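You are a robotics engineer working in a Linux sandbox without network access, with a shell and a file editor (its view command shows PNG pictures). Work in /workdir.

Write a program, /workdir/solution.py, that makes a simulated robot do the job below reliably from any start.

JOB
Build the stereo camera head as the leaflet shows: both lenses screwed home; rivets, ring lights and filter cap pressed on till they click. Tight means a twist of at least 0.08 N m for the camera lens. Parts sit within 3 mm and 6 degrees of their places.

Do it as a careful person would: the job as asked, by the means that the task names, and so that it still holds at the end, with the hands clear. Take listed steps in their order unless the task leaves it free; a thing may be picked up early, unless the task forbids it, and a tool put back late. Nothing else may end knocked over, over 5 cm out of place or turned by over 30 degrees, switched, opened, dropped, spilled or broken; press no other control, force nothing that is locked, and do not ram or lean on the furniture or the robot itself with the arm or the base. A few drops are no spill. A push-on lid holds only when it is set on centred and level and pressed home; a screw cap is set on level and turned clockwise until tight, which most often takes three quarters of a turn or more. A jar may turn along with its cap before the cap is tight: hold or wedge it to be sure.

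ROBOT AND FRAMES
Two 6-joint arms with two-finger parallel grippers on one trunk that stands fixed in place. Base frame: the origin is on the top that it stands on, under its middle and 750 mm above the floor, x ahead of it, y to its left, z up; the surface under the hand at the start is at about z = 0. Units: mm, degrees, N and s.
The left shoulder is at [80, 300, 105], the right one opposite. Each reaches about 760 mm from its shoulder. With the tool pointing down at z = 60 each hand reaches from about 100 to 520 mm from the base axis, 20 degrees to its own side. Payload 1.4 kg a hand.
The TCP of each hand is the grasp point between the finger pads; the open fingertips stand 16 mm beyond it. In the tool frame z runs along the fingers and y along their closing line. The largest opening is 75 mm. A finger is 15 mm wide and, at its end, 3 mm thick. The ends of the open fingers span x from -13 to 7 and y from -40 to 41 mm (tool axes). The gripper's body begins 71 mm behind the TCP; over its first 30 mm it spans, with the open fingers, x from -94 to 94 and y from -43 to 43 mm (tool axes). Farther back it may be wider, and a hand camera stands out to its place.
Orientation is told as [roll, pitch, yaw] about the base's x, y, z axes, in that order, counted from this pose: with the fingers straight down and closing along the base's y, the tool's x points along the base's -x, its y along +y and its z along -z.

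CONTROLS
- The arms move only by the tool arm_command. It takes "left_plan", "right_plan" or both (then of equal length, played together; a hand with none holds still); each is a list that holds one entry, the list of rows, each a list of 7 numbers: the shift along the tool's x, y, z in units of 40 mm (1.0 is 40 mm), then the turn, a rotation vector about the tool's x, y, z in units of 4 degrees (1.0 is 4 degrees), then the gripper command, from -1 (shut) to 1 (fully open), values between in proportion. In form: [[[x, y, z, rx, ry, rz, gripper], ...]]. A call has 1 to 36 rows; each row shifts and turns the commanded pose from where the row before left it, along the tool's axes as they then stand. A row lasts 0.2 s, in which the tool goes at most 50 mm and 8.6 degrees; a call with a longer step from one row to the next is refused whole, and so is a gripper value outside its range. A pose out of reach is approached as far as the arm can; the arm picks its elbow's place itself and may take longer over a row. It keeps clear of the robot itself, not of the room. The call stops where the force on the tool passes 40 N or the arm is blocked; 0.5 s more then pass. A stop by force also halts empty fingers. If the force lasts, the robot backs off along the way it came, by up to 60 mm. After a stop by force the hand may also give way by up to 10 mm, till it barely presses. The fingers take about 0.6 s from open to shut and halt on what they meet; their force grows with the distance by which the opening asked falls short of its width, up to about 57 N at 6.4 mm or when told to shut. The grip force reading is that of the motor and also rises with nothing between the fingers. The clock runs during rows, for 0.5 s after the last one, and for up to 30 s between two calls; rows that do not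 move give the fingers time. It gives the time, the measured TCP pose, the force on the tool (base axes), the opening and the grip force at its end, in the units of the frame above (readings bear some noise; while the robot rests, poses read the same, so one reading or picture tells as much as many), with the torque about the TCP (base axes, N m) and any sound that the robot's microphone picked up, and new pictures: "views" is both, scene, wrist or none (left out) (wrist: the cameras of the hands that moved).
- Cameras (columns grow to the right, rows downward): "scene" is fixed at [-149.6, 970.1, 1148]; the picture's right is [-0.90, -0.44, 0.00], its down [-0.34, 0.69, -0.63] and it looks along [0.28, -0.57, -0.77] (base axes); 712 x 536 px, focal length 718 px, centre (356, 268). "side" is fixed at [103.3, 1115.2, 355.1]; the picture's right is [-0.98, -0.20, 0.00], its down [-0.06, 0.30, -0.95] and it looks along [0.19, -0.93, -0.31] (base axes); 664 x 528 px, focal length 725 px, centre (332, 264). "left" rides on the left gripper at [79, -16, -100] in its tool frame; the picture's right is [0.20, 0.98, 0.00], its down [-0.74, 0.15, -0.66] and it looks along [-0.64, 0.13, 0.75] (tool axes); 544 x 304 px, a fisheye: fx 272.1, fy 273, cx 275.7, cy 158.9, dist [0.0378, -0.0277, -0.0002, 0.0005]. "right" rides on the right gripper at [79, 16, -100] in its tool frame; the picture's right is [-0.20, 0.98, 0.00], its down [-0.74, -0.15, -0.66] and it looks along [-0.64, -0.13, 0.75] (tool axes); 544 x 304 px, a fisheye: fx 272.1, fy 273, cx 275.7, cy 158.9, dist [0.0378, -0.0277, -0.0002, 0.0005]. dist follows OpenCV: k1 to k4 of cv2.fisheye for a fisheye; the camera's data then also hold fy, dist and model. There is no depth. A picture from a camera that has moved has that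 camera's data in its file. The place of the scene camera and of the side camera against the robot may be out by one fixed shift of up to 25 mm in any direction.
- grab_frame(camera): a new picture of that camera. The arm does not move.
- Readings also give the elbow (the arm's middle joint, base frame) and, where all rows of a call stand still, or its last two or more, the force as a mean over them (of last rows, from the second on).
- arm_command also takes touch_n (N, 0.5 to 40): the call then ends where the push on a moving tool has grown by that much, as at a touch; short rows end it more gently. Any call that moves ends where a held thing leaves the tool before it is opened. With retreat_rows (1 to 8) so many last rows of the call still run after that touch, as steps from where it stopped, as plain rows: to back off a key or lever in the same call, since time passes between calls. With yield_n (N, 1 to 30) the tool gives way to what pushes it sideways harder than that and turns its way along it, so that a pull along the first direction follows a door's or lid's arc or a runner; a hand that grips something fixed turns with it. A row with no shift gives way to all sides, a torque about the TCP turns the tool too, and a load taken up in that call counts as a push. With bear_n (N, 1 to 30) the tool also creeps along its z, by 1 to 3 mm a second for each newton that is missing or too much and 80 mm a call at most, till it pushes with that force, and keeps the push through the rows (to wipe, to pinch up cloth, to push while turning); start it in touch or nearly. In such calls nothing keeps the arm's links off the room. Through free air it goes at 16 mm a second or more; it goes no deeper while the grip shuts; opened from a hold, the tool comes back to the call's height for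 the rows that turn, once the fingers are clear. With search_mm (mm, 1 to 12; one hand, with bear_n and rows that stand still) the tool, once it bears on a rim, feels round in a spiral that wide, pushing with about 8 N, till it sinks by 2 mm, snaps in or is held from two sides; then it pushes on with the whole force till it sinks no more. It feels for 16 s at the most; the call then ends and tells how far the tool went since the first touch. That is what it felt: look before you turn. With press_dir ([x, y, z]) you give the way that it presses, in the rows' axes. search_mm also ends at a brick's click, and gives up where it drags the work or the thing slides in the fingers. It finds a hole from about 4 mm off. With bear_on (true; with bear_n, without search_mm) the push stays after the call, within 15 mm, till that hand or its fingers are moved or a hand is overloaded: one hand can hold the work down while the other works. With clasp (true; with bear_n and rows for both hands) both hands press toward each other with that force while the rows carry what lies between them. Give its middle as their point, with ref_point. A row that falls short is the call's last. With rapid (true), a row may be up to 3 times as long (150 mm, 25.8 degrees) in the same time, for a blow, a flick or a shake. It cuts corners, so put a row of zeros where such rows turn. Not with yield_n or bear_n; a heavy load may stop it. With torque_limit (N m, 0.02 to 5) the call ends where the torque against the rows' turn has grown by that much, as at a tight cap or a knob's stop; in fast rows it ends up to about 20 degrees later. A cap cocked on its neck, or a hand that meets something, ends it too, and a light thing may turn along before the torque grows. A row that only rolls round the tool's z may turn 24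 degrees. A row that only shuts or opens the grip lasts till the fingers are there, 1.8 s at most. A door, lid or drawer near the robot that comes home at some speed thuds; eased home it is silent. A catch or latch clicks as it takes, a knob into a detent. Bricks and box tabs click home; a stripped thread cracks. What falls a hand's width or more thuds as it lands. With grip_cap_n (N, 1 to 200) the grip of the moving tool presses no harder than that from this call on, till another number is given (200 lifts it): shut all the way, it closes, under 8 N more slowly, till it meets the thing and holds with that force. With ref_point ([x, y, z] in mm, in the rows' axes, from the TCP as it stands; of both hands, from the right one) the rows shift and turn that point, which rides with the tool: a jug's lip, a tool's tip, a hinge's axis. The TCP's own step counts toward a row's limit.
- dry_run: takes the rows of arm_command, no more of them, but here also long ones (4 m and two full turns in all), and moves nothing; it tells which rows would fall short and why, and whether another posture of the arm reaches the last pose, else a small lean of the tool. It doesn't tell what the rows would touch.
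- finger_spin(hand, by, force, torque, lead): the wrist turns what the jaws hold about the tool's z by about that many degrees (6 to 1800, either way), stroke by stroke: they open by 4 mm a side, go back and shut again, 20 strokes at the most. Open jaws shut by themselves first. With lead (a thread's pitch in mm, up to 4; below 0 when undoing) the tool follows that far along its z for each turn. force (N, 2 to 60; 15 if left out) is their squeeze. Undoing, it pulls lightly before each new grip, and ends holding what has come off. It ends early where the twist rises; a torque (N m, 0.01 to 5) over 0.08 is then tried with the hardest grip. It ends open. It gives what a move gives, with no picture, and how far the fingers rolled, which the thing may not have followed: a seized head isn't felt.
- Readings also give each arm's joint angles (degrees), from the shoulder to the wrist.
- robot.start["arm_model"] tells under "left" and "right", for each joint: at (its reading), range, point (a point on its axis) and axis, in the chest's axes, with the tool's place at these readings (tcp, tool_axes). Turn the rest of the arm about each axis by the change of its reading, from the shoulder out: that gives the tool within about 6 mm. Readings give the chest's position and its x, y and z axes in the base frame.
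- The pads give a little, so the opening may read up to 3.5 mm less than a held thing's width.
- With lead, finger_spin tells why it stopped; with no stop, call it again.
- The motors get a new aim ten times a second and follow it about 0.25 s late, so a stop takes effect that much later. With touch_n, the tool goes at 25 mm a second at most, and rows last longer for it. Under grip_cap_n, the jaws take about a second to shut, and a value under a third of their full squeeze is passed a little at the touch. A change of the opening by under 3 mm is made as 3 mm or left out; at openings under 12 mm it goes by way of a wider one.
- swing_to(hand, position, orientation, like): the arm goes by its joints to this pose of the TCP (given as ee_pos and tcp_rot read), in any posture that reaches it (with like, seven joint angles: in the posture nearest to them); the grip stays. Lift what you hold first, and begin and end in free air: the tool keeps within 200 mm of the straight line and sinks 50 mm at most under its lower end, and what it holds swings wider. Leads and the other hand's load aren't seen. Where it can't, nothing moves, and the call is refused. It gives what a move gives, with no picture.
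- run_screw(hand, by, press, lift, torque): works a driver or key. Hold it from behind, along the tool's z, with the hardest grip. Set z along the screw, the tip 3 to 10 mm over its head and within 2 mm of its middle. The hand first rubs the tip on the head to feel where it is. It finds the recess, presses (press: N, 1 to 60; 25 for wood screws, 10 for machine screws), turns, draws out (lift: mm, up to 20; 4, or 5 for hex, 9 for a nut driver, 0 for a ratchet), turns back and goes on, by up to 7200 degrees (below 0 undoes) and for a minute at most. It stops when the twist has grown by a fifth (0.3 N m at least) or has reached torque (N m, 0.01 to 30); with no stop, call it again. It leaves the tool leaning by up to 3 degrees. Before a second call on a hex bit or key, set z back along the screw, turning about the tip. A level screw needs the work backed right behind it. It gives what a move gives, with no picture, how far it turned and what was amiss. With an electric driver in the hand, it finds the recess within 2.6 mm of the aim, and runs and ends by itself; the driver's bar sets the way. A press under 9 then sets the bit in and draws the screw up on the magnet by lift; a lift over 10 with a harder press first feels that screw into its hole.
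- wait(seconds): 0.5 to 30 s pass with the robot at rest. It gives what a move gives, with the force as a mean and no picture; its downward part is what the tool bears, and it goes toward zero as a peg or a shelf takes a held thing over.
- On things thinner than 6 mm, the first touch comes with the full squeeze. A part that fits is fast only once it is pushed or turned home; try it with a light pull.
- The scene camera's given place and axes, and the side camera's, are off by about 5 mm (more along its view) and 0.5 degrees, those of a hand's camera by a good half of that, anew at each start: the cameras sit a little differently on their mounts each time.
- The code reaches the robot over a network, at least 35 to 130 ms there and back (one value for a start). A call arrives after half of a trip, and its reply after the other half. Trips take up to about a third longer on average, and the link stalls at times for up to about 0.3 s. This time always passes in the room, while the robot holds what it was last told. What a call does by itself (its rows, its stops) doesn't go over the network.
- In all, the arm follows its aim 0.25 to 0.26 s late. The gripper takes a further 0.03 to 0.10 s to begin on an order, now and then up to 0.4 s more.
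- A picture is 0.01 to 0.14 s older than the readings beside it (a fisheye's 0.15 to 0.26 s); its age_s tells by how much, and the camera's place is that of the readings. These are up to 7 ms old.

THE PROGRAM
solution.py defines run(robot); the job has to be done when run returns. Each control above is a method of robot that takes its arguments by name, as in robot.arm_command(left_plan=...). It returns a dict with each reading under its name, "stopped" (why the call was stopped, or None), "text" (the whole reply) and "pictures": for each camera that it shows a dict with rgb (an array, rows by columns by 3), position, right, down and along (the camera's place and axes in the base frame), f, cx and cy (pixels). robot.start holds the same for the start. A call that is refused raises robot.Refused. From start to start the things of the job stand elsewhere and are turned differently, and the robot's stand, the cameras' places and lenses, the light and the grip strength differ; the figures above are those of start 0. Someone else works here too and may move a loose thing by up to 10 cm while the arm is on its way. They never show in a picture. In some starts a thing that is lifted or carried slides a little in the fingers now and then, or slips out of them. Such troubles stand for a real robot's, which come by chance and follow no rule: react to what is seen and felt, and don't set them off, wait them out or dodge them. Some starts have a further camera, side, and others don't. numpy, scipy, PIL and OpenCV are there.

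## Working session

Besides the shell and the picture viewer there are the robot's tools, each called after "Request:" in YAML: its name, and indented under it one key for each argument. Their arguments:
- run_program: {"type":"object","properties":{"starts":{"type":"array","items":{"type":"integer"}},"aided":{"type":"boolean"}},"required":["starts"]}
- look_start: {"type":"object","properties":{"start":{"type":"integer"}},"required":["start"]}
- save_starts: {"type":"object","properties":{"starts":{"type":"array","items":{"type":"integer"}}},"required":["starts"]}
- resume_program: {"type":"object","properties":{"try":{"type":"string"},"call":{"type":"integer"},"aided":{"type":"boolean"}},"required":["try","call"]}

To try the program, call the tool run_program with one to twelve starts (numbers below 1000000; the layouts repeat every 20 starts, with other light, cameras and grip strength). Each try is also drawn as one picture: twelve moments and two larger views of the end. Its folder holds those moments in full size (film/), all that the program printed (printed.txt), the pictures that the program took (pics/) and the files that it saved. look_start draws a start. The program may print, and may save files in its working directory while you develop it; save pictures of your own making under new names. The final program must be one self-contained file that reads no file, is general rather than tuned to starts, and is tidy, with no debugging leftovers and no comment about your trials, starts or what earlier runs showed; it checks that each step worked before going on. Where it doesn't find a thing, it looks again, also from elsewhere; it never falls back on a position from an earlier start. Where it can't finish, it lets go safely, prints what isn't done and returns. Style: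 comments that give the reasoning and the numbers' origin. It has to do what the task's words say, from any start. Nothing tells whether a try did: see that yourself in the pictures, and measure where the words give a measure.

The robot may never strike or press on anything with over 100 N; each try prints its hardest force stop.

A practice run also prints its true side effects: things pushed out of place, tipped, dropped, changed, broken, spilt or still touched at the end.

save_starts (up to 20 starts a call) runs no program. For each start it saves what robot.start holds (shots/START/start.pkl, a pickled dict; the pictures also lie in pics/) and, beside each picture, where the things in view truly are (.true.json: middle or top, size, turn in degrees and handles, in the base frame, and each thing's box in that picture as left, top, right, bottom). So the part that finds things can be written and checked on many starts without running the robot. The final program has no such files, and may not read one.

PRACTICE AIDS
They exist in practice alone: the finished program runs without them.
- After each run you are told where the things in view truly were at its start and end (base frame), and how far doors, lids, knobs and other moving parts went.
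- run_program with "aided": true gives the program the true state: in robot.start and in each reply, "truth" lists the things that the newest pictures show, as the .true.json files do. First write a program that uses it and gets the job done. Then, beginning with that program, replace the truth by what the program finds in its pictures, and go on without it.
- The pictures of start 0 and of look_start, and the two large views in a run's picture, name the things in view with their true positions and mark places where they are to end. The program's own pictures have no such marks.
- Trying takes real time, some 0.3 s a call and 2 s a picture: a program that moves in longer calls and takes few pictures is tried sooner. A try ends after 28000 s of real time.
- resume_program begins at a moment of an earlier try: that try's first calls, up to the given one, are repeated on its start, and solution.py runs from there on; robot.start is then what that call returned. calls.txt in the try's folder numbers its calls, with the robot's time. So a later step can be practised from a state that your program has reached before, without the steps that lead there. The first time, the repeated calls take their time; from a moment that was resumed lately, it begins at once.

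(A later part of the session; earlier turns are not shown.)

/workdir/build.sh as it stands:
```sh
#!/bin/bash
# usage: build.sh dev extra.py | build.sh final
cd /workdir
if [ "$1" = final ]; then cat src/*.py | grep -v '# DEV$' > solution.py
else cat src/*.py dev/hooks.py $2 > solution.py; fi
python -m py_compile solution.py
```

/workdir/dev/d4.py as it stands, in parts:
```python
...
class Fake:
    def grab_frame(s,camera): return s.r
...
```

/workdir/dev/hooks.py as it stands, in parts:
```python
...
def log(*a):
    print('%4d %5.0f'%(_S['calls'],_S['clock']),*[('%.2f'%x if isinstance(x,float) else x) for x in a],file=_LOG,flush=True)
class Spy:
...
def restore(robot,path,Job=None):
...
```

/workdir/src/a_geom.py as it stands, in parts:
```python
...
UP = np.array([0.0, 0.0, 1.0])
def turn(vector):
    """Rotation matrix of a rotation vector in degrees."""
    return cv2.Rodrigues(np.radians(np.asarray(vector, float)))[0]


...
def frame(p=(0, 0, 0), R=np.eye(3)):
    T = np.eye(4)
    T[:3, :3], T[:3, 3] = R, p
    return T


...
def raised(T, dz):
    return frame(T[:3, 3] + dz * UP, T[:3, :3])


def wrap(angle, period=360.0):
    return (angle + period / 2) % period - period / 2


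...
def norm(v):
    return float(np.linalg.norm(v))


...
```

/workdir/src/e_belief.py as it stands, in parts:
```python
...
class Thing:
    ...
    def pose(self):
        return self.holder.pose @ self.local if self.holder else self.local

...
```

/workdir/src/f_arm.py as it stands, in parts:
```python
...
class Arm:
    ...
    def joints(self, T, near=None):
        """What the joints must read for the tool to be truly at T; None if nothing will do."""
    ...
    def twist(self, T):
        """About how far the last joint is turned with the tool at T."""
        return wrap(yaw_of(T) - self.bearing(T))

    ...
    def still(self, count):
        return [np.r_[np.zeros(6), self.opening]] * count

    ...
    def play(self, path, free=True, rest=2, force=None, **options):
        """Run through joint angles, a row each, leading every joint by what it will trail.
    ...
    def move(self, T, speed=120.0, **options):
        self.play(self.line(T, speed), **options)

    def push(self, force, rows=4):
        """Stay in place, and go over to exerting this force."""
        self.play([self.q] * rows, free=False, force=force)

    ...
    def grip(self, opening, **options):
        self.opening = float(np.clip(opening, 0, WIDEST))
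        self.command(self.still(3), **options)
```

```bash
cd /workdir; ls runs/017_start1/o/state*; awk '$1>=296 && $1<=350' runs/017_start1/log.txt | grep -v ' share ' | cut -c1-220
```

```text
runs/017_start1/o/state_109.pkl
runs/017_start1/o/state_143.pkl
runs/017_start1/o/state_157.pkl
runs/017_start1/o/state_173.pkl
runs/017_start1/o/state_192.pkl
runs/017_start1/o/state_232.pkl
runs/017_start1/o/state_255.pkl
runs/017_start1/o/state_269.pkl
runs/017_start1/o/state_282.pkl
runs/017_start1/o/state_299.pkl
runs/017_start1/o/state_313.pkl
runs/017_start1/o/state_326.pkl
runs/017_start1/o/state_358.pkl
runs/017_start1/o/state_370.pkl
runs/017_start1/o/state_393.pkl
runs/017_start1/o/state_433.pkl
runs/017_start1/o/state_458.pkl
runs/017_start1/o/state_470.pkl
runs/017_start1/o/state_492.pkl
runs/017_start1/o/state_504.pkl
runs/017_start1/o/state_513.pkl
runs/017_start1/o/state_519.pkl
runs/017_start1/o/state_532.pkl
runs/017_start1/o/state_547.pkl
runs/017_start1/o/state_621.pkl
runs/017_start1/o/state_633.pkl
runs/017_start1/o/state_82.pkl
runs/017_start1/o/state_94.pkl
 299   524 STATE over 5 wall 1099.07 cpu 33.28
 303   532 hover [ 0.52 -0.5 ] [ 0.56 -0.57  0.67  0.34 -0.04  0.02]
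 306   538 hover [0.38 0.29] [ 0.5   0.14  1.42  0.13 -0.15 -0.08]
 307   540 dipped [-0.49  0.48 -4.77  0.68  0.59  0.02] [-0.88, 0.71, -0.9]
 308   542 lowered [ 0.56 -0.67  1.09  0.1   0.25  0.02] [0.02, -0.24, 2.0] [-0.14, -0.13, 0.01]
 309   542 seen    [ 0.31 -1.14  1.21 -0.03  0.09 -0.06]
 313   547 PLACED face plate True [ 0.28 -1.09  0.76 -0.15 -0.14  0.06] 42.76
 313   547 STATE before 6 wall 1156.27 cpu 34.42
 313   547 grasp rivet 3.16 0 40.00 0.07
 321   563 at grasp [-0.79 -0.21 -0.85  0.55  0.04 -0.13]
 322   565 gripped 13.50 54.00
 324   567 in hand [ 0.83  0.77 36.23] 1.14
 324   567 seat cost 10.84 72.19
 326   571 STATE over 6 wall 1199.46 cpu 35.51
 330   579 hover [ 0.72 -0.07] [ 0.84  0.09  1.87 -0.06  0.01  0.3 ]
 334   587 hover [-0.65 -0.56] [-0.41 -0.23  2.69 -0.26 -0.17  0.03]
 338   595 hover [ 0.42 -0.2 ] [ 0.52 -0.06  1.13 -0.06 -0.01 -0.17]
 339   597 dipped [-0.1  -0.86 -0.75 -0.65  0.41 -0.17] [-0.02, -0.48, 1.37]
 343   604 hover [-0.31 -0.03] [-0.09  0.27  2.33  0.08 -0.02 -0.1 ]
 344   606 dipped [-0.57 -1.01 -2.03 -0.77  0.28  0.11] [-0.47, -0.87, 0.35]
 345   609 lowered [ 1.06 -0.18 10.73  0.81 -0.99  0.21] [1.36, 1.55, 6.02] [-0.04, 0.03, -0.02]
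 346   609 seen    [ 0.29 -0.42 11.28  0.73 -1.19  0.51]
 347   611 bear 5 [ 0.4  -0.35 11.01 -0.11  0.05  0.21] [-0.53, -0.54, 5.8]
 348   612 bear 10 [ 0.21 -0.06 10.31 -0.11  0.05  0.21] [1.16, 1.77, 11.81]
 349   614 bear 15 [-0.27  0.31  9.27  0.08 -0.02  0.3 ] [-0.35, -0.71, 14.51]
 350   616 bear 20 [0.14 0.17 8.39 0.01 0.11 0.2 ] [-0.37, -0.31, 20.12]
```

```bash
cd /workdir; awk '$1>=490 && $1<=620' runs/017_start1/log.txt | grep -v ' share ' | cut -c1-330 | head -70
```

```text
 492   857 PLACED rivet True [-0.08 -0.56  4.34  0.48  0.11  0.  ] 33.84
 492   857 IGNORED the rivet doesn't sit right
 492   857    z rivet 30.81
 492   857    z rivet 38.26
 492   857    z rivet 40.65
 492   857    z rivet 33.84
 492   857 STATE before 10 wall 1982.94 cpu 53.93
 492   857 grasp lens 3.70 0 20.00 0.50
 499   868 at grasp [-0.49  1.16 -0.13 -0.09 -0.26 -0.1 ]
 500   870 gripped 25.70 54.40
 502   872 in hand [ 0.04 -0.08 28.35] 1.96
 502   872 seat cost 0.17 51.47
 504   875 STATE over 10 wall 2026.81 cpu 55.29
 508   884 hover [-1.27  0.46] [-1.18  0.58  1.69 -0.45 -0.01  0.15]
 510   887 hover [0.29 0.19] [ 0.48  0.44  2.18 -0.01 -0.24 -0.1 ]
 511   889 dipped [-0.08 -0.02 -3.34 -0.8   0.54 -0.3 ] [-0.61, -0.88, -0.8]
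 512   890 lowered [ 0.26  0.48  3.32  0.63 -0.25 -0.28] [0.85, 1.53, 2.69] [-0.03, 0.04, -0.02]
 513   890 seen    [-0.21  0.    2.77  0.88  0.01 -0.38]
 513   890 STATE screw 10 wall 2071.24 cpu 56.60
 515   934   !! finger_spin the twist at the wrist rose to the torque asked for fingers rolled: 403.0|strokes: 5|stopped: the twist at the wrist rose to the torque asked for
 515   934 spun the twist at the wrist rose to the torque asked for [-0.77 -1.93 -4.84  1.6  -1.57 11.47] [ 0.    0.01 -0.03] [0.46 0.5  0.06]
 519   939 PLACED lens True [ 3.15  5.85  0.66 -0.54  0.46 -0.  ] 47.86
 519   939 IGNORED the lens doesn't sit right
 519   939    z rivet 36.21
 519   939    z rivet 39.35
 519   939    z rivet 34.34
 519   939    z rivet 33.79
 519   939    z lens 47.86
 519   939 STATE before 11 wall 2235.83 cpu 57.52
 519   939 grasp lens 5.15 0 40.00 0.63
 527   949 at grasp [-0.54 -0.8  -0.49  0.35  0.1  -0.41]
 528   950 gripped 25.70 54.40
 530   952 in hand [ 0.77  0.52 28.17] 0.71
 530   952 seat cost 1.95 71.36
 532   956 STATE over 11 wall 2274.00 cpu 59.37
 536   964 hover [-0.88  0.79] [-0.76  1.08  2.65  0.01 -0.22 -0.13]
 540   972 hover [ 0.98 -0.85] [ 1.12 -0.48  2.36 -0.07 -0.19 -0.08]
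 544   981 hover [-0.19 -0.6 ] [-0.09 -0.33  1.75 -0.07  0.01 -0.04]
 545   983 dipped [-0.32  0.17 -3.34 -0.6   0.3  -0.14] [-0.26, -0.21, 3.04]
 546   985 lowered [ 0.06  0.24  3.73  0.15  0.03 -0.24] [0.35, 1.71, 2.9] [-0.02, 0.0, 0.01]
 547   985 seen    [ 0.28  0.22  3.14  0.1  -0.03 -0.39]
 547   985 STATE screw 11 wall 2354.34 cpu 61.97
 548   987 cap grip 26.10 13.70
 549   989 turn -26.27 lag [-0.05  0.05 -0.07  0.35 -0.38  0.16] h 2.83 [-0.04  0.09 -0.01] [0.07 0.8  3.28]
 550   991 turn -56.27 lag [ 0.11  0.09 -0.11  0.24 -0.41  0.05] h 2.50 [0.   0.04 0.02] [0.05 0.98 2.59]
 551   993 turn -60.00 lag [ 0.01  0.1  -0.05  0.18 -0.27  0.28] h 2.54 [-0.04  0.02 -0.01] [0.91 1.12 2.22]
 555  1000 STROKE 0 [ 0.2   0.56  3.76 -0.56  0.04  0.  ] lens z 50.96 housing [220.6  -30.33] 1.27
 557  1004 cap grip 25.70 14.10
 558  1006 turn 30 lag [-0.04  0.02  0.1  -0.18 -0.34  0.04] h 2.88 [-0.03  0.02  0.  ] [ 0.4  -0.54  5.18]
 559  1007 turn 0 lag [ 0.01 -0.38  0.81 -0.84 -0.2   0.2 ] h 3.14 [-0.06  0.07  0.03] [ 0.16 -1.46  4.65]
 560  1009 turn -30 lag [ 0.28  0.14  0.14 -0.26  0.15  0.39] h 2.99 [-0.05  0.07  0.03] [1.01 1.27 4.23]
 561  1011 turn -60 lag [ 0.12  0.01  0.31 -0.33 -0.26  0.36] h 2.70 [-0.05  0.12  0.04] [0.43 1.39 4.61]
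 565  1018 STROKE 1 [-2.04  4.74  3.57 -0.78  0.13  0.  ] lens z 50.72 housing [220.59 -30.29] 1.29
 567  1022 cap grip 26.10 13.20
 568  1024 turn 30 lag [-0.16 -0.13  0.44 -0.22  0.23  0.14] h 2.88 [0.   0.01 0.02] [-0.9  -0.8   3.25]
 569  1026 turn 0 lag [0.03 0.26 0.07 0.17 0.53 0.15] h 2.44 [-0.01  0.09  0.04] [-0.8  -0.79  5.52]
 570  1028 turn -30 lag [-0.11  0.38  0.05  0.21  0.44  0.24] h 2.62 [-0.04  0.09  0.04] [0.39 1.75 5.08]
 571  1030 turn -60 lag [ 0.04  0.02  0.27  0.17  0.52 -0.01] h 2.20 [-0.01  0.04  0.04] [-0.14  1.94  4.29]
 575  1038 STROKE 2 [ 0.6   0.82  5.72 -2.93 -0.72  0.  ] lens z 52.92 housing [220.83 -30.15] 1.26
 577  1041 cap grip 26.10 14.60
 578  1043 turn 30 lag [ 0.01 -0.26  0.15  0.04  0.36  0.11] h 6.69 [-0.02 -0.08  0.02] [-0.22 -1.59  2.69]
 579  1045 turn 0 lag [-0.13 -0.3   0.33 -0.22  0.23 -0.01] h 6.62 [-0.02 -0.03  0.02] [-1.06 -0.84  2.87]
 580  1047 turn -30 lag [-0.23 -0.3   0.4  -0.16  0.11  0.11] h 6.81 [-0.01  0.03  0.06] [-0.08  1.24  3.32]
 581  1049 turn -60 lag [-0.17 -0.31  0.23  0.11  0.43  0.08] h 6.48 [0.03 0.05 0.02] [-0.93  1.83  1.99]
 585  1056 STROKE 3 [ 0.62  0.85  5.99 -2.87 -0.77  0.  ] lens z 53.20 housing [220.41 -30.22] 1.41
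 587  1060 cap grip 26.10 14.70
 588  1062 turn 30 lag [-0.01 -0.14  0.38 -0.33  0.03  0.11] h 5.03 [-0.04  0.06  0.05] [-0.55 -1.52  4.16]
 589  1064 turn 0 lag [-0.07 -0.18  0.58 -0.54  0.25  0.16] h 4.76 [-0.06  0.05 -0.01] [-0.87 -0.76  4.86]
 590  1066 turn -30 lag [-0.19  0.13  0.35 -0.19  0.08 -0.02] h 4.89 [-0.02  0.06  0.05] [-0.3   1.46  3.29]
 591  1068 turn -60 lag [-0.26  0.25  0.08  0.2   0.15 -0.08] h 4.45 [-0.05  0.06  0.04] [0.09 2.   3.76]
```

```bash
cd /workdir; awk '$1>=591 && $1<=720' runs/017_start1/log.txt | grep -v ' share ' | cut -c1-250 | head -60; python - <<'E'
import json,glob
f=glob.glob('/workdir/shots/1/pics/*scene.true.json')[0]
for t in json.load(open(f))['things']:
    if 'lens' in t['name'] or 'ring' in t['name']: print(t)
E
```

```text
 591  1068 turn -60 lag [-0.26  0.25  0.08  0.2   0.15 -0.08] h 4.45 [-0.05  0.06  0.04] [0.09 2.   3.76]
 595  1075 STROKE 4 [ 0.39  0.88  5.22 -2.59 -0.87  0.  ] lens z 52.41 housing [220.75 -29.97] 1.37
 597  1079 cap grip 26.40 7.50
 598  1081 turn 30 lag [-0.12 -0.24  0.44 -0.4   0.01  0.04] h 4.02 [0.   0.01 0.05] [-0.23 -0.8   4.72]
 599  1082 turn 0 lag [-0.15 -0.13  0.46 -0.55  0.27  0.03] h 3.84 [-0.03 -0.07  0.  ] [-0.83 -1.16  4.29]
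 600  1084 turn -30 lag [-0.17  0.15  0.2  -0.26  0.21 -0.27] h 3.90 [-0.02  0.05  0.06] [0.33 0.91 3.73]
 601  1086 turn -60 lag [-0.25 -0.2   0.49 -0.4   0.46 -0.04] h 3.72 [0.01 0.02 0.05] [-0.73  2.    2.77]
 605  1094 STROKE 5 [ 0.45  0.98  4.88 -2.62 -0.67  0.  ] lens z 52.08 housing [220.88 -30.06] 1.29
 607  1097 cap grip 26.10 14.40
 608  1099 turn 30 lag [-0.03 -0.19  0.17 -0.24  0.22  0.24] h 4.02 [0.   0.04 0.04] [-0.34 -1.2   2.95]
 609  1101 turn 0 lag [-0.05 -0.02  0.05 -0.03  0.29  0.04] h 3.60 [-0.04  0.04  0.05] [-1.04 -1.38  3.42]
 610  1103 turn -30 lag [-0.34 -0.25  0.48 -0.43  0.06 -0.03] h 3.94 [-0.02  0.04  0.02] [0.06 1.66 3.43]
 611  1105 turn -60 lag [-0.15 -0.1   0.1   0.1   0.38  0.07] h 3.49 [0.   0.05 0.02] [-0.08  2.2   2.47]
 615  1112 STROKE 6 [ 0.5   1.07  4.67 -2.4  -0.78  0.  ] lens z 51.87 housing [220.85 -30.11] 1.24
 621  1120 PLACED lens True [-0.58  1.05  4.74 -2.7  -1.14 -0.  ] 51.94
 621  1120 IGNORED the lens doesn't sit right
 621  1120    z rivet 36.24
 621  1120    z rivet 38.88
 621  1120    z rivet 28.86
 621  1120    z rivet 29.50
 621  1120    z lens 49.49
 621  1120    z lens 51.94
 621  1120 STATE before 12 wall 2935.10 cpu 69.39
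 621  1120 grasp filter cap 0.76 0 0.00 0.78
 628  1134 at grasp [ 0.43  0.95 -0.01  0.08  0.11 -0.37]
 629  1136 gripped 21.80 54.30
 631  1138 in hand [ 0.04 -0.15 18.05] 1.68
 631  1138 seat cost 1.08 61.09
 633  1142 STATE over 12 wall 2987.49 cpu 70.76
 637  1151 hover [-1.46  0.63] [-1.34  0.82  2.38 -0.4  -0.04  0.18]
 639  1154 hover [0.15 0.15] [ 0.26  0.33  1.41 -0.35  0.22  0.02]
 640  1156 dipped [ 0.02  0.2  -3.   -0.69  0.64 -0.19] [0.26, 0.12, 0.36]
 641  1158 lowered [ 0.31  0.35  0.09  0.04  0.1  -0.28] [0.92, 1.37, 0.55] [-0.01, 0.02, 0.0]
 642  1158 seen    [-0.19  0.96 -1.04  0.91 -0.32 -0.35]
 643  1161 bear 5 [ 0.36  0.6  -1.91  0.03 -0.04 -0.25] [-1.07, -1.09, 3.05]
 644  1162 bear 10 [ 0.15  0.77 -2.9  -0.06  0.01 -0.25] [-0.52, -0.17, 7.76]
 645  1164   !! arm_command  heard: snap
 645  1164 bear 15 [ 0.27  1.45 -4.01  0.03 -0.03 -0.15] [0.19, 0.64, 13.75]
 646  1166 bear 20 [ 0.36  1.26 -4.54  0.2  -0.14 -0.25] [0.72, 2.55, 19.62]
 647  1168 bear 25 [-0.06  0.57 -5.56  0.38 -0.24 -0.25] [0.61, 2.08, 23.96]
 648  1170 bear 30 [ 0.09  0.67 -7.08 -0.06  0.01 -0.25] [-0.37, 0.09, 28.15]
 649  1171 bear 35 [ -1.02  -0.86 -10.26  -0.58   0.31  -0.25] [0.35, 2.2, 32.39]
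 650  1171 SETBACK the filter cap has slid in the fingers
 651  1177   !! arm_command stopped in row 20 (right hand): the force on the tool passed its limit at 49 N (the readings are from after the stop); the commanded pose is now the measured one heard: pop|stops so far: 1, the hardest at 49 N|stopped in r
 651  1177 Traceback (most recent call last):
{'name': 'lens mount', 'centre': [191.0, 474.0, 17.0], 'size': [42.0, 30.0, 26.0], 'yaw': -86.0, 'tilt': 0, 'foot_top_z': [4.0, 30.0], 'box': [549, 340, 579, 366]}
{'name': 'lens mount', 'centre': [196.0, 408.0, 17.0], 'size': [42.0, 30.0, 26.0], 'yaw': -86.0, 'tilt': 0, 'foot_top_z': [4.0, 30.0], 'box': [509, 336, 537, 361]}
{'name': 'camera lens', 'centre': [300.0, -160.0, 22.0], 'size': [27.0, 27.0, 32.0], 'yaw': -90.0, 'tilt': 0, 'foot_top_z': [6.0, 38.0], 'box': [160, 322, 179, 344]}
{'name': 'camera lens', 'centre': [300.0, -226.0, 22.0], 'size': [27.0, 27.0, 32.0], 'yaw': -90.0, 'tilt': 0, 'foot_top_z': [6.0, 38.0], 'box': [123, 316, 143, 337]}
{'name': 'ring light', 'centre': [366.0, -172.0, 10.0], 'size': [48.0, 46.0, 12.0], 'yaw': -90.0, 'tilt': 0, 'foot_top_z': [4.0, 16.0], 'box': [130, 355, 163, 384]}
{'name': 'ring light', 'centre': [366.0, -268.0, 10.0], 'size': [48.0, 46.0, 12.0], 'yaw': -90.0, 'tilt': 0, 'foot_top_z': [4.0, 16.0], 'box': [75, 344, 108, 373]}
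```

```bash
cd /workdir; cat dev/x5.py | head -40; cat > dev/x7.py <<'E'
def tq(arm): return np.array(arm.reply[arm.side+'_ft_torque']), np.array(arm.reply.get(arm.side+'_mean force',arm.reply[arm.side+'_contact_force']))
def tru(robot,side,at,names=('camera lens','lens mount','camera housing')):
    r=robot.grab_frame(camera='scene'); L=list(r.get('truth') or [])
    r=robot.grab_frame(camera=side); L+=list(r.get('truth') or []); out=[]
    for n in names:
        c=[t for t in L if t['name']==n]
        if c:
            t=min(c,key=lambda t:norm(np.array(t['centre'][:2])-at[:2])); out.append((n[-5:],t['centre'],t['yaw'],t['tilt'],t['foot_top_z']))
    return out
def run(robot):
    robot=Spy(robot); s=restore(robot,'/workdir/runs/017_start1/o/state_513.pkl')
    try:
        step=next(x for x in s.steps if not x.done); part=step.part; arm=part.arm
        local=part.local.copy(); c=part.pose[:3,3].copy(); T0=arm.pose.copy(); t0=arm.twist(T0)
        def at(twist): return frame(c,turn((0,0,twist-t0)))@frame(-c)@T0
        def yaw(): 
            x=tru(robot,arm.side,c); log('TRUTH',x); return x[0][2]
        def go(a,b,n,force):
            path=[]; q=arm.q
            for x in np.linspace(a,b,n+1)[1:]: q=arm.joints(at(x),q); path.append(q)
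            arm.play(path,free=False,force=force); log('turn',b,'lag',path[-1]-arm.q,'dz',arm.pose[2,3]-T0[2,3],*tq(arm))
        last=yaw(); now=t0; cap=14; stuck=0
        for k in range(16):
            arm.held=part; arm.grip(0,grip_cap_n=cap); log('grip',cap,arm.width,arm.reply[arm.side+'_gripper_force'])
            end=-60 if not stuck else now-30
            for b in ([0,end] if now>20 and not stuck else [end]):
                go(now,b,max(int(abs(now-b)/6),2),-4*UP); now=b
            y=yaw(); log('STROKE',k,'lens turned',wrap(y-last))
            if abs(wrap(y-last))<8:
                stuck+=1; cap={1:14,2:8,3:22,4:30,5:40}.get(stuck)
                if cap is None: break
            last=y
            arm.push(np.zeros(3),2); arm.grip(34); arm.held=None
            go(now,60,16,np.zeros(3)); now=60
        arm.push(np.zeros(3),2); arm.grip(40); arm.held=None
        arm.move(raised(arm.pose,30),free=False); yaw()
    except Exception: log(traceback.format_exc())
E
./build.sh dev dev/x7.py
```

```text
def run(robot):
    robot=Spy(robot); job=Job(robot); arm=job.arms[1]; job.arms[0].park(); v0=int(robot.start['left_ee_pos'][0]*10)
    try:
        for T in job.lookouts(arm)[2:6]:
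            arm.travel(T)
            if arm.find_mount(): break
        job.survey(arm,job.lookouts(arm)[:6],lambda:False,[HOUSING,RING,CAP,RIVET,LENS])
        small=[t for t in job.things if t.known and t.kind is not HOUSING]; centre=np.mean([t.pose[:3,3] for t in small],0)
        for k,t in enumerate([t for kind in (RIVET,LENS) for t in job.all(kind) if t.known]):
          try:
            lean=[0,2,4][(v0+k)%3]; speed=[15,40][(v0//3+k//3)%2]
            job.pick(arm,t,job.best_grasp(arm,t))
            d=centre-t.pose[:3,3]; d[2]=0; d/=norm(d); home=t.pose
            pivot=frame(apply(home,(0,0,8))); T=pivot@frame(R=turn(lean*np.cross(UP,d)))@inv(pivot)@home
            path=arm.line(T@inv(t.local),5) if lean else []
            path=[arm.q+(path[-1]-arm.q)*s for s in (.33,.67,1)] if lean else []
            arm.play(path+arm.line(raised(T,24)@inv(t.local),speed,path[-1] if path else None),free=False)
            t.body=t.kind.body
            r=robot.grab_frame(camera='right'); tr=r['truth']; tr=tr['things'] if isinstance(tr,dict) else tr
            up=max(x['foot_top_z'][0]-6 for x in tr if x['name'] in('push rivet','camera lens') and norm(np.array(x['centre'][:2])-home[:2,3])>25 and x['centre'][0]>200)
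            log('RESULT',t.kind.name,'lean',lean,'speed',speed,'up',up,'rel',(home[:2,3]-centre[:2]).round(),'yaw',round(yaw_of(arm.pose)),[x['centre'] for x in tr if x['name']=='filter cap'])
            job.observe(arm,t,*[o for o in job.near(t.pose[:3,3],90)])
            if up>4:
                job.set_down(arm,home); t.body=t.kind.stowed
            else:
                arm.move(raised(arm.pose,25)); job.observe(arm,t)
                arm.travel(tool_down((150,-520+15*k,50),-60)); job.observe(arm,t); arm.grip(40); arm.held=None; job.lose(t)
          except Setback as e: log('SETBACK',e); job.recover()
    except Exception: log(traceback.format_exc())
```

Request:
resume_program:
  try: "017_start1"
  call: 513
  aided: true

```text
start 1: the program ran to its end; ended at 1100 s after 126 calls; force stops 0; side effects: none; picture: runs/019_start1/film.png
truly, at the start (base frame, mm): camera housing middle [278.0, 71.0, 21.0], turned 62.0 degrees; dot projector middle [186.0, 538.0, 25.0], turned -86.0 degrees; face plate middle [319.0, 447.0, 28.0], turned -91.0 degrees; sensor board middle [250.0, 520.0, 18.0], turned -86.0 degrees; lens mount middle [191.0, 474.0, 17.0], turned -86.0 degrees; sensor board middle [257.0, 430.0, 20.0], turned -86.0 degrees; lens mount middle [196.0, 408.0, 17.0], turned -86.0 degrees; push rivet middle [218.0, -145.0, 21.0], turned -90.0 degrees; push rivet middle [218.0, -195.0, 21.0], turned -90.0 degrees; push rivet middle [218.0, -245.0, 21.0], turned -90.0 degrees; push rivet middle [218.0, -295.0, 21.0], turned -90.0 degrees; camera lens middle [300.0, -160.0, 22.0], turned -90.0 degrees; camera lens middle [300.0, -226.0, 22.0], turned -90.0 degrees; ring light middle [366.0, -172.0, 10.0], turned -90.0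 degrees; ring light middle [366.0, -268.0, 10.0], turned -90.0 degrees; filter cap middle [300.0, -288.0, 12.0], turned -90.0 degrees
truly, at the end (base frame, mm): camera housing middle [224.0, -28.0, 21.0], turned 3.0 degrees; dot projector middle [224.0, -28.0, 39.0], turned 93.0 degrees; face plate middle [223.0, -28.0, 52.0], turned -177.0 degrees; sensor board middle [274.0, -25.0, 28.0], turned -179.0 degrees; lens mount middle [274.0, -25.0, 42.0], turned -179.0 degrees; sensor board middle [175.0, -30.0, 28.0], turned -177.0 degrees; lens mount middle [174.0, -30.0, 42.0], turned -177.0 degrees; push rivet middle [313.0, -39.0, 53.0], turned 5.0 degrees; push rivet middle [309.0, 95.0, 8.0], turned -6.0 degrees; push rivet middle [132.0, 0.0, 46.0], turned 25.0 degrees; push rivet middle [135.0, -65.0, 46.0], turned -65.0 degrees; camera lens middle [300.0, -160.0, 22.0], turned -90.0 degrees; camera lens middle [274.0, -25.0, 65.0], turned -60.0 degrees; ring light middle [366.0, -172.0, 10.0], turned -90.0 degrees; ring light middle [366.0, -268.0, 10.0], turned -90.0 degrees; filter cap middle [300.0, -288.0, 12.0], turned -90.0 degrees
```

```bash
cd /workdir; cut -c1-260 runs/019_start1/log.txt
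```

```text
 515   890 TRUTH [(' lens', [273.0, -26.0, 68.0], -59.0, 2, [52.0, 85.0]), ('mount', [273.0, -25.0, 42.0], -177.0, 2, [29.0, 56.0]), ('using', [224.0, -28.0, 21.0], 3.0, 0, [0.0, 42.0])]
 516   892 grip 14 26.10 16.50
 517   895 turn -60 lag [ 0.13  0.02 -0.15  0.07 -0.35  0.34] dz -0.74 [-0.04  0.1   0.07] [1.25 1.42 3.81]
 519   895 TRUTH [(' lens', [273.0, -26.0, 68.0], -117.0, 1, [52.0, 84.0]), ('mount', [273.0, -25.0, 42.0], -179.0, 1, [29.0, 55.0]), ('using', [224.0, -28.0, 21.0], 3.0, 0, [0.0, 42.0])]
 519   895 STROKE 0 lens turned -58.00
 522   902 turn 60 lag [-0.21  0.03  0.   -0.28  0.15 -0.68] dz 0.26 [ 0.01  0.02 -0.02] [1.07 1.18 0.26]
 523   904 grip 14 26.10 14.80
 524   907 turn 0 lag [-0.06 -0.07 -0.11 -0.21 -0.27 -0.05] dz -0.72 [-0.01 -0.02  0.04] [-0.26 -0.03  3.36]
 525   910 turn -60 lag [-0.11  0.04 -0.25 -0.06 -0.27 -0.01] dz -0.91 [-0.03  0.01  0.03] [0.88 1.68 4.04]
 527   910 TRUTH [(' lens', [274.0, -25.0, 68.0], 123.0, 1, [51.0, 84.0]), ('mount', [274.0, -25.0, 42.0], -179.0, 1, [29.0, 55.0]), ('using', [224.0, -28.0, 21.0], 3.0, 0, [0.0, 42.0])]
 527   910 STROKE 1 lens turned -120.00
 530   917 turn 60 lag [-0.05  0.3  -0.15 -0.44  0.3  -0.32] dz 1.16 [-0.01 -0.04 -0.02] [0.92 1.22 0.26]
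 531   919 grip 14 26.10 15.00
 532   922 turn 0 lag [-0.09 -0.11  0.03 -0.24 -0.24  0.42] dz -0.35 [ 0.03 -0.06  0.04] [0.15 0.22 3.75]
 533   925 turn -60 lag [ 0.01  0.13 -0.31  0.09 -0.13  0.31] dz -0.63 [-0.04  0.06  0.03] [1.32 1.35 3.99]
 535   925 TRUTH [(' lens', [274.0, -26.0, 67.0], 5.0, 1, [51.0, 83.0]), ('mount', [274.0, -25.0, 42.0], -179.0, 1, [29.0, 55.0]), ('using', [224.0, -28.0, 21.0], 3.0, 0, [0.0, 42.0])]
 535   925 STROKE 2 lens turned -118.00
 538   932 turn 60 lag [-0.17  0.15 -0.05 -0.52  0.27 -0.43] dz 0.78 [ 0.03 -0.02 -0.03] [0.93 1.03 0.33]
 539   933 grip 14 26.10 13.90
 540   936 turn 0 lag [-0.1   0.17 -0.28  0.11 -0.37  0.01] dz -0.19 [ 0.   -0.04  0.05] [-0.61 -0.49  2.96]
 541   939 turn -60 lag [ 0.03  0.09 -0.21  0.   -0.28  0.24] dz -0.53 [-0.04  0.04  0.04] [0.45 1.92 3.59]
 543   939 TRUTH [(' lens', [274.0, -26.0, 67.0], -111.0, 1, [51.0, 83.0]), ('mount', [274.0, -25.0, 42.0], -179.0, 1, [29.0, 55.0]), ('using', [224.0, -28.0, 21.0], 3.0, 0, [0.0, 42.0])]
 543   939 STROKE 3 lens turned -116.00
 546   946 turn 60 lag [-0.09  0.23  0.04 -0.35  0.39 -0.47] dz 1.43 [-0.01  0.   -0.01] [0.9  1.11 0.42]
 547   948 grip 14 26.10 14.60
 548   951 turn 0 lag [ 0.01 -0.21  0.35 -0.35 -0.15  0.32] dz 0.33 [ 0.01 -0.01  0.04] [-0.16  0.28  3.7 ]
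 549   954 turn -60 lag [ 0.11  0.1  -0.12 -0.02 -0.22  0.21] dz -0.05 [-0.01 -0.02  0.04] [0.82 1.14 3.78]
 551   954 TRUTH [(' lens', [274.0, -26.0, 67.0], 130.0, 1, [50.0, 83.0]), ('mount', [274.0, -25.0, 42.0], -179.0, 1, [29.0, 55.0]), ('using', [224.0, -28.0, 21.0], 3.0, 0, [0.0, 42.0])]
 551   954 STROKE 4 lens turned -119.00
 554   961 turn 60 lag [-0.04  0.43 -0.24 -0.4   0.24 -0.31] dz 1.55 [0.01 0.   0.04] [ 0.93  1.26 -0.09]
 555   963 grip 14 26.10 13.50
 556   966 turn 0 lag [ 0.03 -0.09  0.19 -0.6  -0.16  0.05] dz 0.59 [-0.01  0.    0.04] [ 0.   -0.09  3.23]
 557   969 turn -60 lag [-0.04  0.4  -0.41 -0.03 -0.23  0.06] dz 0.46 [-0.02  0.06  0.04] [0.94 1.39 4.22]
 559   969 TRUTH [(' lens', [273.0, -26.0, 66.0], 12.0, 1, [50.0, 83.0]), ('mount', [273.0, -25.0, 42.0], -179.0, 1, [29.0, 55.0]), ('using', [224.0, -28.0, 21.0], 3.0, 0, [0.0, 42.0])]
 559   969 STROKE 5 lens turned -118.00
 562   976 turn 60 lag [-0.03  0.19  0.13 -0.75  0.28 -0.19] dz 1.78 [ 0.   -0.04 -0.02] [0.73 1.01 0.25]
 563   978 grip 14 26.10 14.00
 564   981 turn 0 lag [-0.13  0.16 -0.19 -0.08 -0.48 -0.12] dz 0.23 [-0.01 -0.02  0.  ] [-0.88  0.14  2.55]
 565   984 turn -60 lag [ 0.03  0.04 -0.11 -0.1  -0.2   0.22] dz -0.32 [-0.02  0.    0.05] [0.21 1.3  3.97]
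 567   984 TRUTH [(' lens', [274.0, -26.0, 66.0], -107.0, 1, [50.0, 82.0]), ('mount', [274.0, -25.0, 42.0], -179.0, 1, [29.0, 55.0]), ('using', [224.0, -28.0, 21.0], 3.0, 0, [0.0, 42.0])]
 567   984 STROKE 6 lens turned -119.00
 570   991 turn 60 lag [-0.09  0.18 -0.03 -0.42  0.15 -0.46] dz 1.06 [-0.05  0.01 -0.05] [1.02 1.29 0.38]
 571   992 grip 14 26.10 13.40
 572   995 turn 0 lag [-0.06 -0.17  0.22 -0.55 -0.26  0.15] dz 0.19 [ 0.   -0.03  0.04] [0.12 0.14 2.88]
 573   998 turn -60 lag [-0.05  0.09 -0.09 -0.26 -0.26  0.15] dz 0.09 [0.   0.02 0.05] [0.74 1.19 3.28]
 575   998 TRUTH [(' lens', [274.0, -26.0, 66.0], 135.0, 1, [49.0, 82.0]), ('mount', [274.0, -25.0, 42.0], -179.0, 1, [29.0, 55.0]), ('using', [224.0, -28.0, 21.0], 3.0, 0, [0.0, 42.0])]
 575   998 STROKE 7 lens turned -118.00
 578  1005 turn 60 lag [-0.02  0.22 -0.11 -0.23  0.17 -0.49] dz 0.84 [ 0.02 -0.04  0.01] [0.72 1.16 0.05]
 579  1007 grip 14 26.10 14.30
 580  1010 turn 0 lag [-0.15  0.05 -0.11 -0.15 -0.46  0.07] dz -0.06 [-0.02  0.02  0.06] [-0.48  0.05  2.04]
 581  1013 turn -60 lag [ 0.05  0.16 -0.25 -0.09 -0.21  0.05] dz -0.22 [0.01 0.06 0.03] [0.85 1.1  4.01]
 583  1013 TRUTH [(' lens', [273.0, -26.0, 65.0], 17.0, 1, [49.0, 82.0]), ('mount', [274.0, -25.0, 42.0], -179.0, 1, [29.0, 55.0]), ('using', [224.0, -28.0, 21.0], 3.0, 0, [0.0, 42.0])]
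 583  1013 STROKE 8 lens turned -118.00
 586  1020 turn 60 lag [-0.05  0.52 -0.41 -0.32  0.24 -0.32] dz 1.36 [-0.01  0.    0.01] [1.12 1.58 0.14]
 587  1022 grip 14 26.10 14.20
 588  1025 turn 0 lag [-0.06  0.04 -0.09 -0.36 -0.23  0.56] dz 0.08 [-0.03 -0.02  0.02] [-0.9  -0.15  2.88]
 589  1028 turn -60 lag [ 0.12 -0.02 -0.03  0.35 -0.79  0.96] dz -0.80 [-0.04  0.07  0.15] [1.48 1.72 3.68]
 591  1028 TRUTH [(' lens', [273.0, -26.0, 65.0], -61.0, 1, [49.0, 82.0]), ('mount', [273.0, -25.0, 42.0], -179.0, 1, [29.0, 55.0]), ('using', [224.0, -28.0, 21.0], 3.0, 0, [0.0, 42.0])]
 591  1028 STROKE 9 lens turned -78.00
 594  1035 turn 60 lag [-0.02  0.13  0.07 -0.37  0.09 -0.69] dz 1.15 [ 0.01 -0.01  0.  ] [0.88 1.48 0.21]
 595  1036 grip 14 26.10 14.90
 596  1039 turn 0 lag [-0.18 -0.25  0.3  -0.07 -0.4   0.93] dz -0.31 [-0.05  0.02  0.17] [-0.11  0.1   1.9 ]
 597  1042 turn -60 lag [ 0.25 -0.13  0.24  0.57 -1.51  0.95] dz -0.79 [-0.03  0.05  0.13] [1.84 0.81 3.09]
 599  1042 TRUTH [(' lens', [273.0, -26.0, 65.0], -61.0, 1, [49.0, 82.0]), ('mount', [273.0, -25.0, 42.0], -179.0, 1, [29.0, 55.0]), ('using', [224.0, -28.0, 21.0], 3.0, 0, [0.0, 42.0])]
 599  1042 STROKE 10 lens turned 0.00
 602  1050 turn 60 lag [ 0.08  0.17 -0.05 -0.54  0.27 -0.48] dz 0.88 [ 0.02 -0.01  0.01] [0.96 1.13 0.46]
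 603  1051 grip 14 26.10 14.20
 604  1053 turn 30 lag [-0.09 -0.18  0.22 -0.23  0.05  0.77] dz -0.11 [ 0.   -0.06  0.16] [-1.32 -1.74  1.89]
 606  1053 TRUTH [(' lens', [274.0, -25.0, 65.0], -61.0, 1, [49.0, 81.0]), ('mount', [274.0, -25.0, 42.0], -180.0, 1, [29.0, 55.0]), ('using', [224.0, -28.0, 21.0], 3.0, 0, [0.0, 42.0])]
 606  1053 STROKE 11 lens turned 0.00
 609  1060 turn 60 lag [ 0.01  0.42 -0.36  0.3   0.32 -0.48] dz 0.66 [-0.02 -0.01  0.01] [0.87 1.13 0.17]
 610  1062 grip 8 25.70 10.60
 611  1064 turn 30 lag [-0.14 -0.16  0.   -0.06 -0.35  0.02] dz -0.79 [0.   0.   0.08] [-0.76 -0.5   0.91]
 613  1064 TRUTH [(' lens', [274.0, -25.0, 65.0], -61.0, 0, [49.0, 81.0]), ('mount', [274.0, -25.0, 42.0], -179.0, 0, [29.0, 55.0]), ('using', [224.0, -28.0, 21.0], 3.0, 0, [0.0, 42.0])]
 613  1064 STROKE 12 lens turned 0.00
 616  1071 turn 60 lag [ 0.07 -0.21  0.48 -0.21  0.41 -0.61] dz 0.59 [ 0.02 -0.02 -0.03] [0.35 0.44 0.  ]
 617  1072 grip 22 25.70 20.00
 618  1074 turn 30 lag [-0.17 -0.01 -0.14  0.33 -0.06  1.17] dz -0.78 [-0.01 -0.07  0.17] [-1.17 -0.25  2.67]
 620  1074 TRUTH [(' lens', [274.0, -26.0, 65.0], -61.0, 1, [49.0, 82.0]), ('mount', [274.0, -25.0, 42.0], -180.0, 1, [29.0, 56.0]), ('using', [224.0, -28.0, 21.0], 3.0, 0, [0.0, 42.0])]
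 620  1074 STROKE 13 lens turned 0.00
 623  1082 turn 60 lag [ 0.07  0.26 -0.22 -0.53  0.33 -0.59] dz 0.70 [ 0.03 -0.04 -0.03] [0.21 0.22 0.05]
 624  1083 grip 30 25.70 26.60
 625  1086 turn 30 lag [-0.19 -0.03 -0.1   0.05 -0.2   1.06] dz -0.53 [ 0.04 -0.08  0.29] [-0.88 -0.95  3.21]
 627  1086 TRUTH [(' lens', [274.0, -25.0, 65.0], -61.0, 1, [49.0, 81.0]), ('mount', [274.0, -25.0, 42.0], -180.0, 1, [29.0, 56.0]), ('using', [224.0, -28.0, 21.0], 3.0, 0, [0.0, 42.0])]
 627  1086 STROKE 14 lens turned 0.00
 630  1092 turn 60 lag [ 0.19  0.1   0.08 -0.02  0.22 -0.39] dz 0.78 [-0.01  0.02 -0.04] [0.8  1.29 0.39]
 631  1094 grip 40 25.40 32.70
 632  1096 turn 30 lag [-0.14  0.07 -0.2   0.13 -0.12  1.61] dz -0.45 [ 0.04 -0.06  0.28] [-0.61 -1.    3.41]
 634  1096 TRUTH [(' lens', [274.0, -25.0, 65.0], -61.0, 1, [49.0, 82.0]), ('mount', [274.0, -25.0, 42.0], -180.0, 1, [29.0, 56.0]), ('using', [224.0, -28.0, 21.0], 3.0, 0, [0.0, 42.0])]
 634  1096 STROKE 15 lens turned 0.00
 639  1100 TRUTH [(' lens', [274.0, -25.0, 65.0], -60.0, 0, [49.0, 81.0]), ('mount', [274.0, -25.0, 42.0], -179.0, 0, [29.0, 55.0]), ('using', [224.0, -28.0, 21.0], 3.0, 0, [0.0, 42.0])]
```

```bash
cd /workdir
grep -n -A1 -B1 swing_to runs/018_start2/calls.txt | cut -c1-110 | head -30; for r in runs/016_* runs/017_*; do echo $r; grep PLACED $r/log.txt | cut -c1-110 | head -6; done
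```

```text
1-1 0.8 s arm_command
2:2 1.5 s swing_to
3-3 4.3 s arm_command
4-4 5.0 s arm_command
5:5 5.8 s swing_to
6-6 10.0 s arm_command
--
8-8 15.9 s arm_command
9:9 16.7 s swing_to
10-10 19.6 s arm_command
--
48-48 223.6 s arm_command
49:49 224.3 s swing_to
50-50 227.3 s arm_command
--
55-55 239.3 s arm_command
56:56 240.0 s swing_to
57-57 243.0 s arm_command
--
62-62 254.6 s arm_command
63:63 255.3 s swing_to
64-64 258.3 s arm_command
--
69-69 270.3 s arm_command
70:70 271.1 s swing_to
71-71 274.0 s arm_command
runs/016_start0
runs/016_start1
runs/016_start13
runs/016_start2
runs/016_start5
runs/016_start8
runs/017_start1
 109   190 PLACED sensor board True [ 0.5  -0.06  0.4   0.04 -0.2  -0.17] 26.20
 157   274 PLACED sensor board True [ 0.42 -0.45  0.48  0.1  -0.06  0.55] 26.28
 192   331 PLACED lens mount True [-0.28 -0.23  0.4  -0.03  0.11 -0.15] 28.60
 255   449 PLACED lens mount True [-0.45 -0.49  0.58  0.14  0.14  0.27] 28.78
 282   499 PLACED dot projector True [ 0.51 -0.77  0.2   0.34  0.09  1.18] 18.50
 313   547 PLACED face plate True [ 0.28 -1.09  0.76 -0.15 -0.14  0.06] 42.76
runs/017_start14
 106   185 PLACED sensor board True [-0.3  -0.08  0.28  0.22 -0.1  -0.02] 26.08
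 132   231 PLACED sensor board True [-0.36 -0.06  0.36  0.09 -0.07  0.33] 26.16
 158   276 PLACED lens mount True [-0.18 -0.07  0.37 -0.12  0.02 -0.14] 28.57
 185   322 PLACED lens mount True [ 0.6   0.06  0.51 -0.02  0.14  0.61] 28.71
 212   371 PLACED dot projector True [0.65 0.38 0.09 0.08 0.18 0.11] 18.39
 241   417 PLACED face plate True [-0.91  0.16 10.02 -0.74  5.87  0.69] 52.02
runs/017_start2
  86   139 PLACED sensor board True [-0.2  -0.4   0.46  0.11 -0.01  0.22] 26.26
 116   192 PLACED sensor board True [ 0.44 -0.66  0.43  0.08 -0.06  0.02] 26.23
 155   259 PLACED lens mount True [ 0.2  -0.17  0.48  0.06  0.13  0.53] 28.68
 182   303 PLACED lens mount True [ 0.71 -0.05  0.44 -0.11 -0.05  0.49] 28.64
 222   376 PLACED dot projector True [ 0.3  -0.6  -0.01 -0.02 -0.06  0.28] 18.29
runs/017_start3
 103   168 PLACED sensor board True [-0.33 -0.1   0.3   0.2  -0.14 -0.49] 26.10
 127   207 PLACED sensor board True [-0.23 -0.37  0.39  0.14 -0.06  0.41] 26.19
 153   250 PLACED lens mount True [ 0.49 -0.22  0.46 -0.04  0.13  0.21] 28.66
runs/017_start5
  89   161 PLACED sensor board True [ 0.6  -0.22  0.23  0.33 -0.11 -0.37] 26.03
 123   228 PLACED sensor board True [-0.44 -0.47  0.22  0.15 -0.09 -0.67] 26.02
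 151   279 PLACED lens mount True [ 0.34 -0.23  0.36  0.16  0.28  0.32] 28.56
 186   345 PLACED lens mount True [ 0.06 -0.59  0.26  0.24  0.06 -0.48] 28.46
 221   414 PLACED dot projector True [-1.03 -0.52  0.26 -0.36 -0.17  0.68] 18.56
runs/017_start8
 107   177 PLACED sensor board True [ 0.42 -0.28  0.38  0.1  -0.07  0.75] 26.18
 136   224 PLACED sensor board True [-0.08 -0.07  0.43  0.1  -0.13  0.69] 26.23
 173   284 PLACED lens mount True [-0.21 -0.43  0.4   0.05  0.18  0.81] 28.60
 201   329 PLACED lens mount True [ 0.61 -0.13  0.3  -0.1  -0.06  0.59] 28.50
 308   518 PLACED dot projector True [ 0.57 -0.48  0.05  0.1  -0.08  1.19] 18.35
 336   565 PLACED face plate True [-0.17 -0.05  0.52  0.05 -0.09 -0.52] 42.52
```

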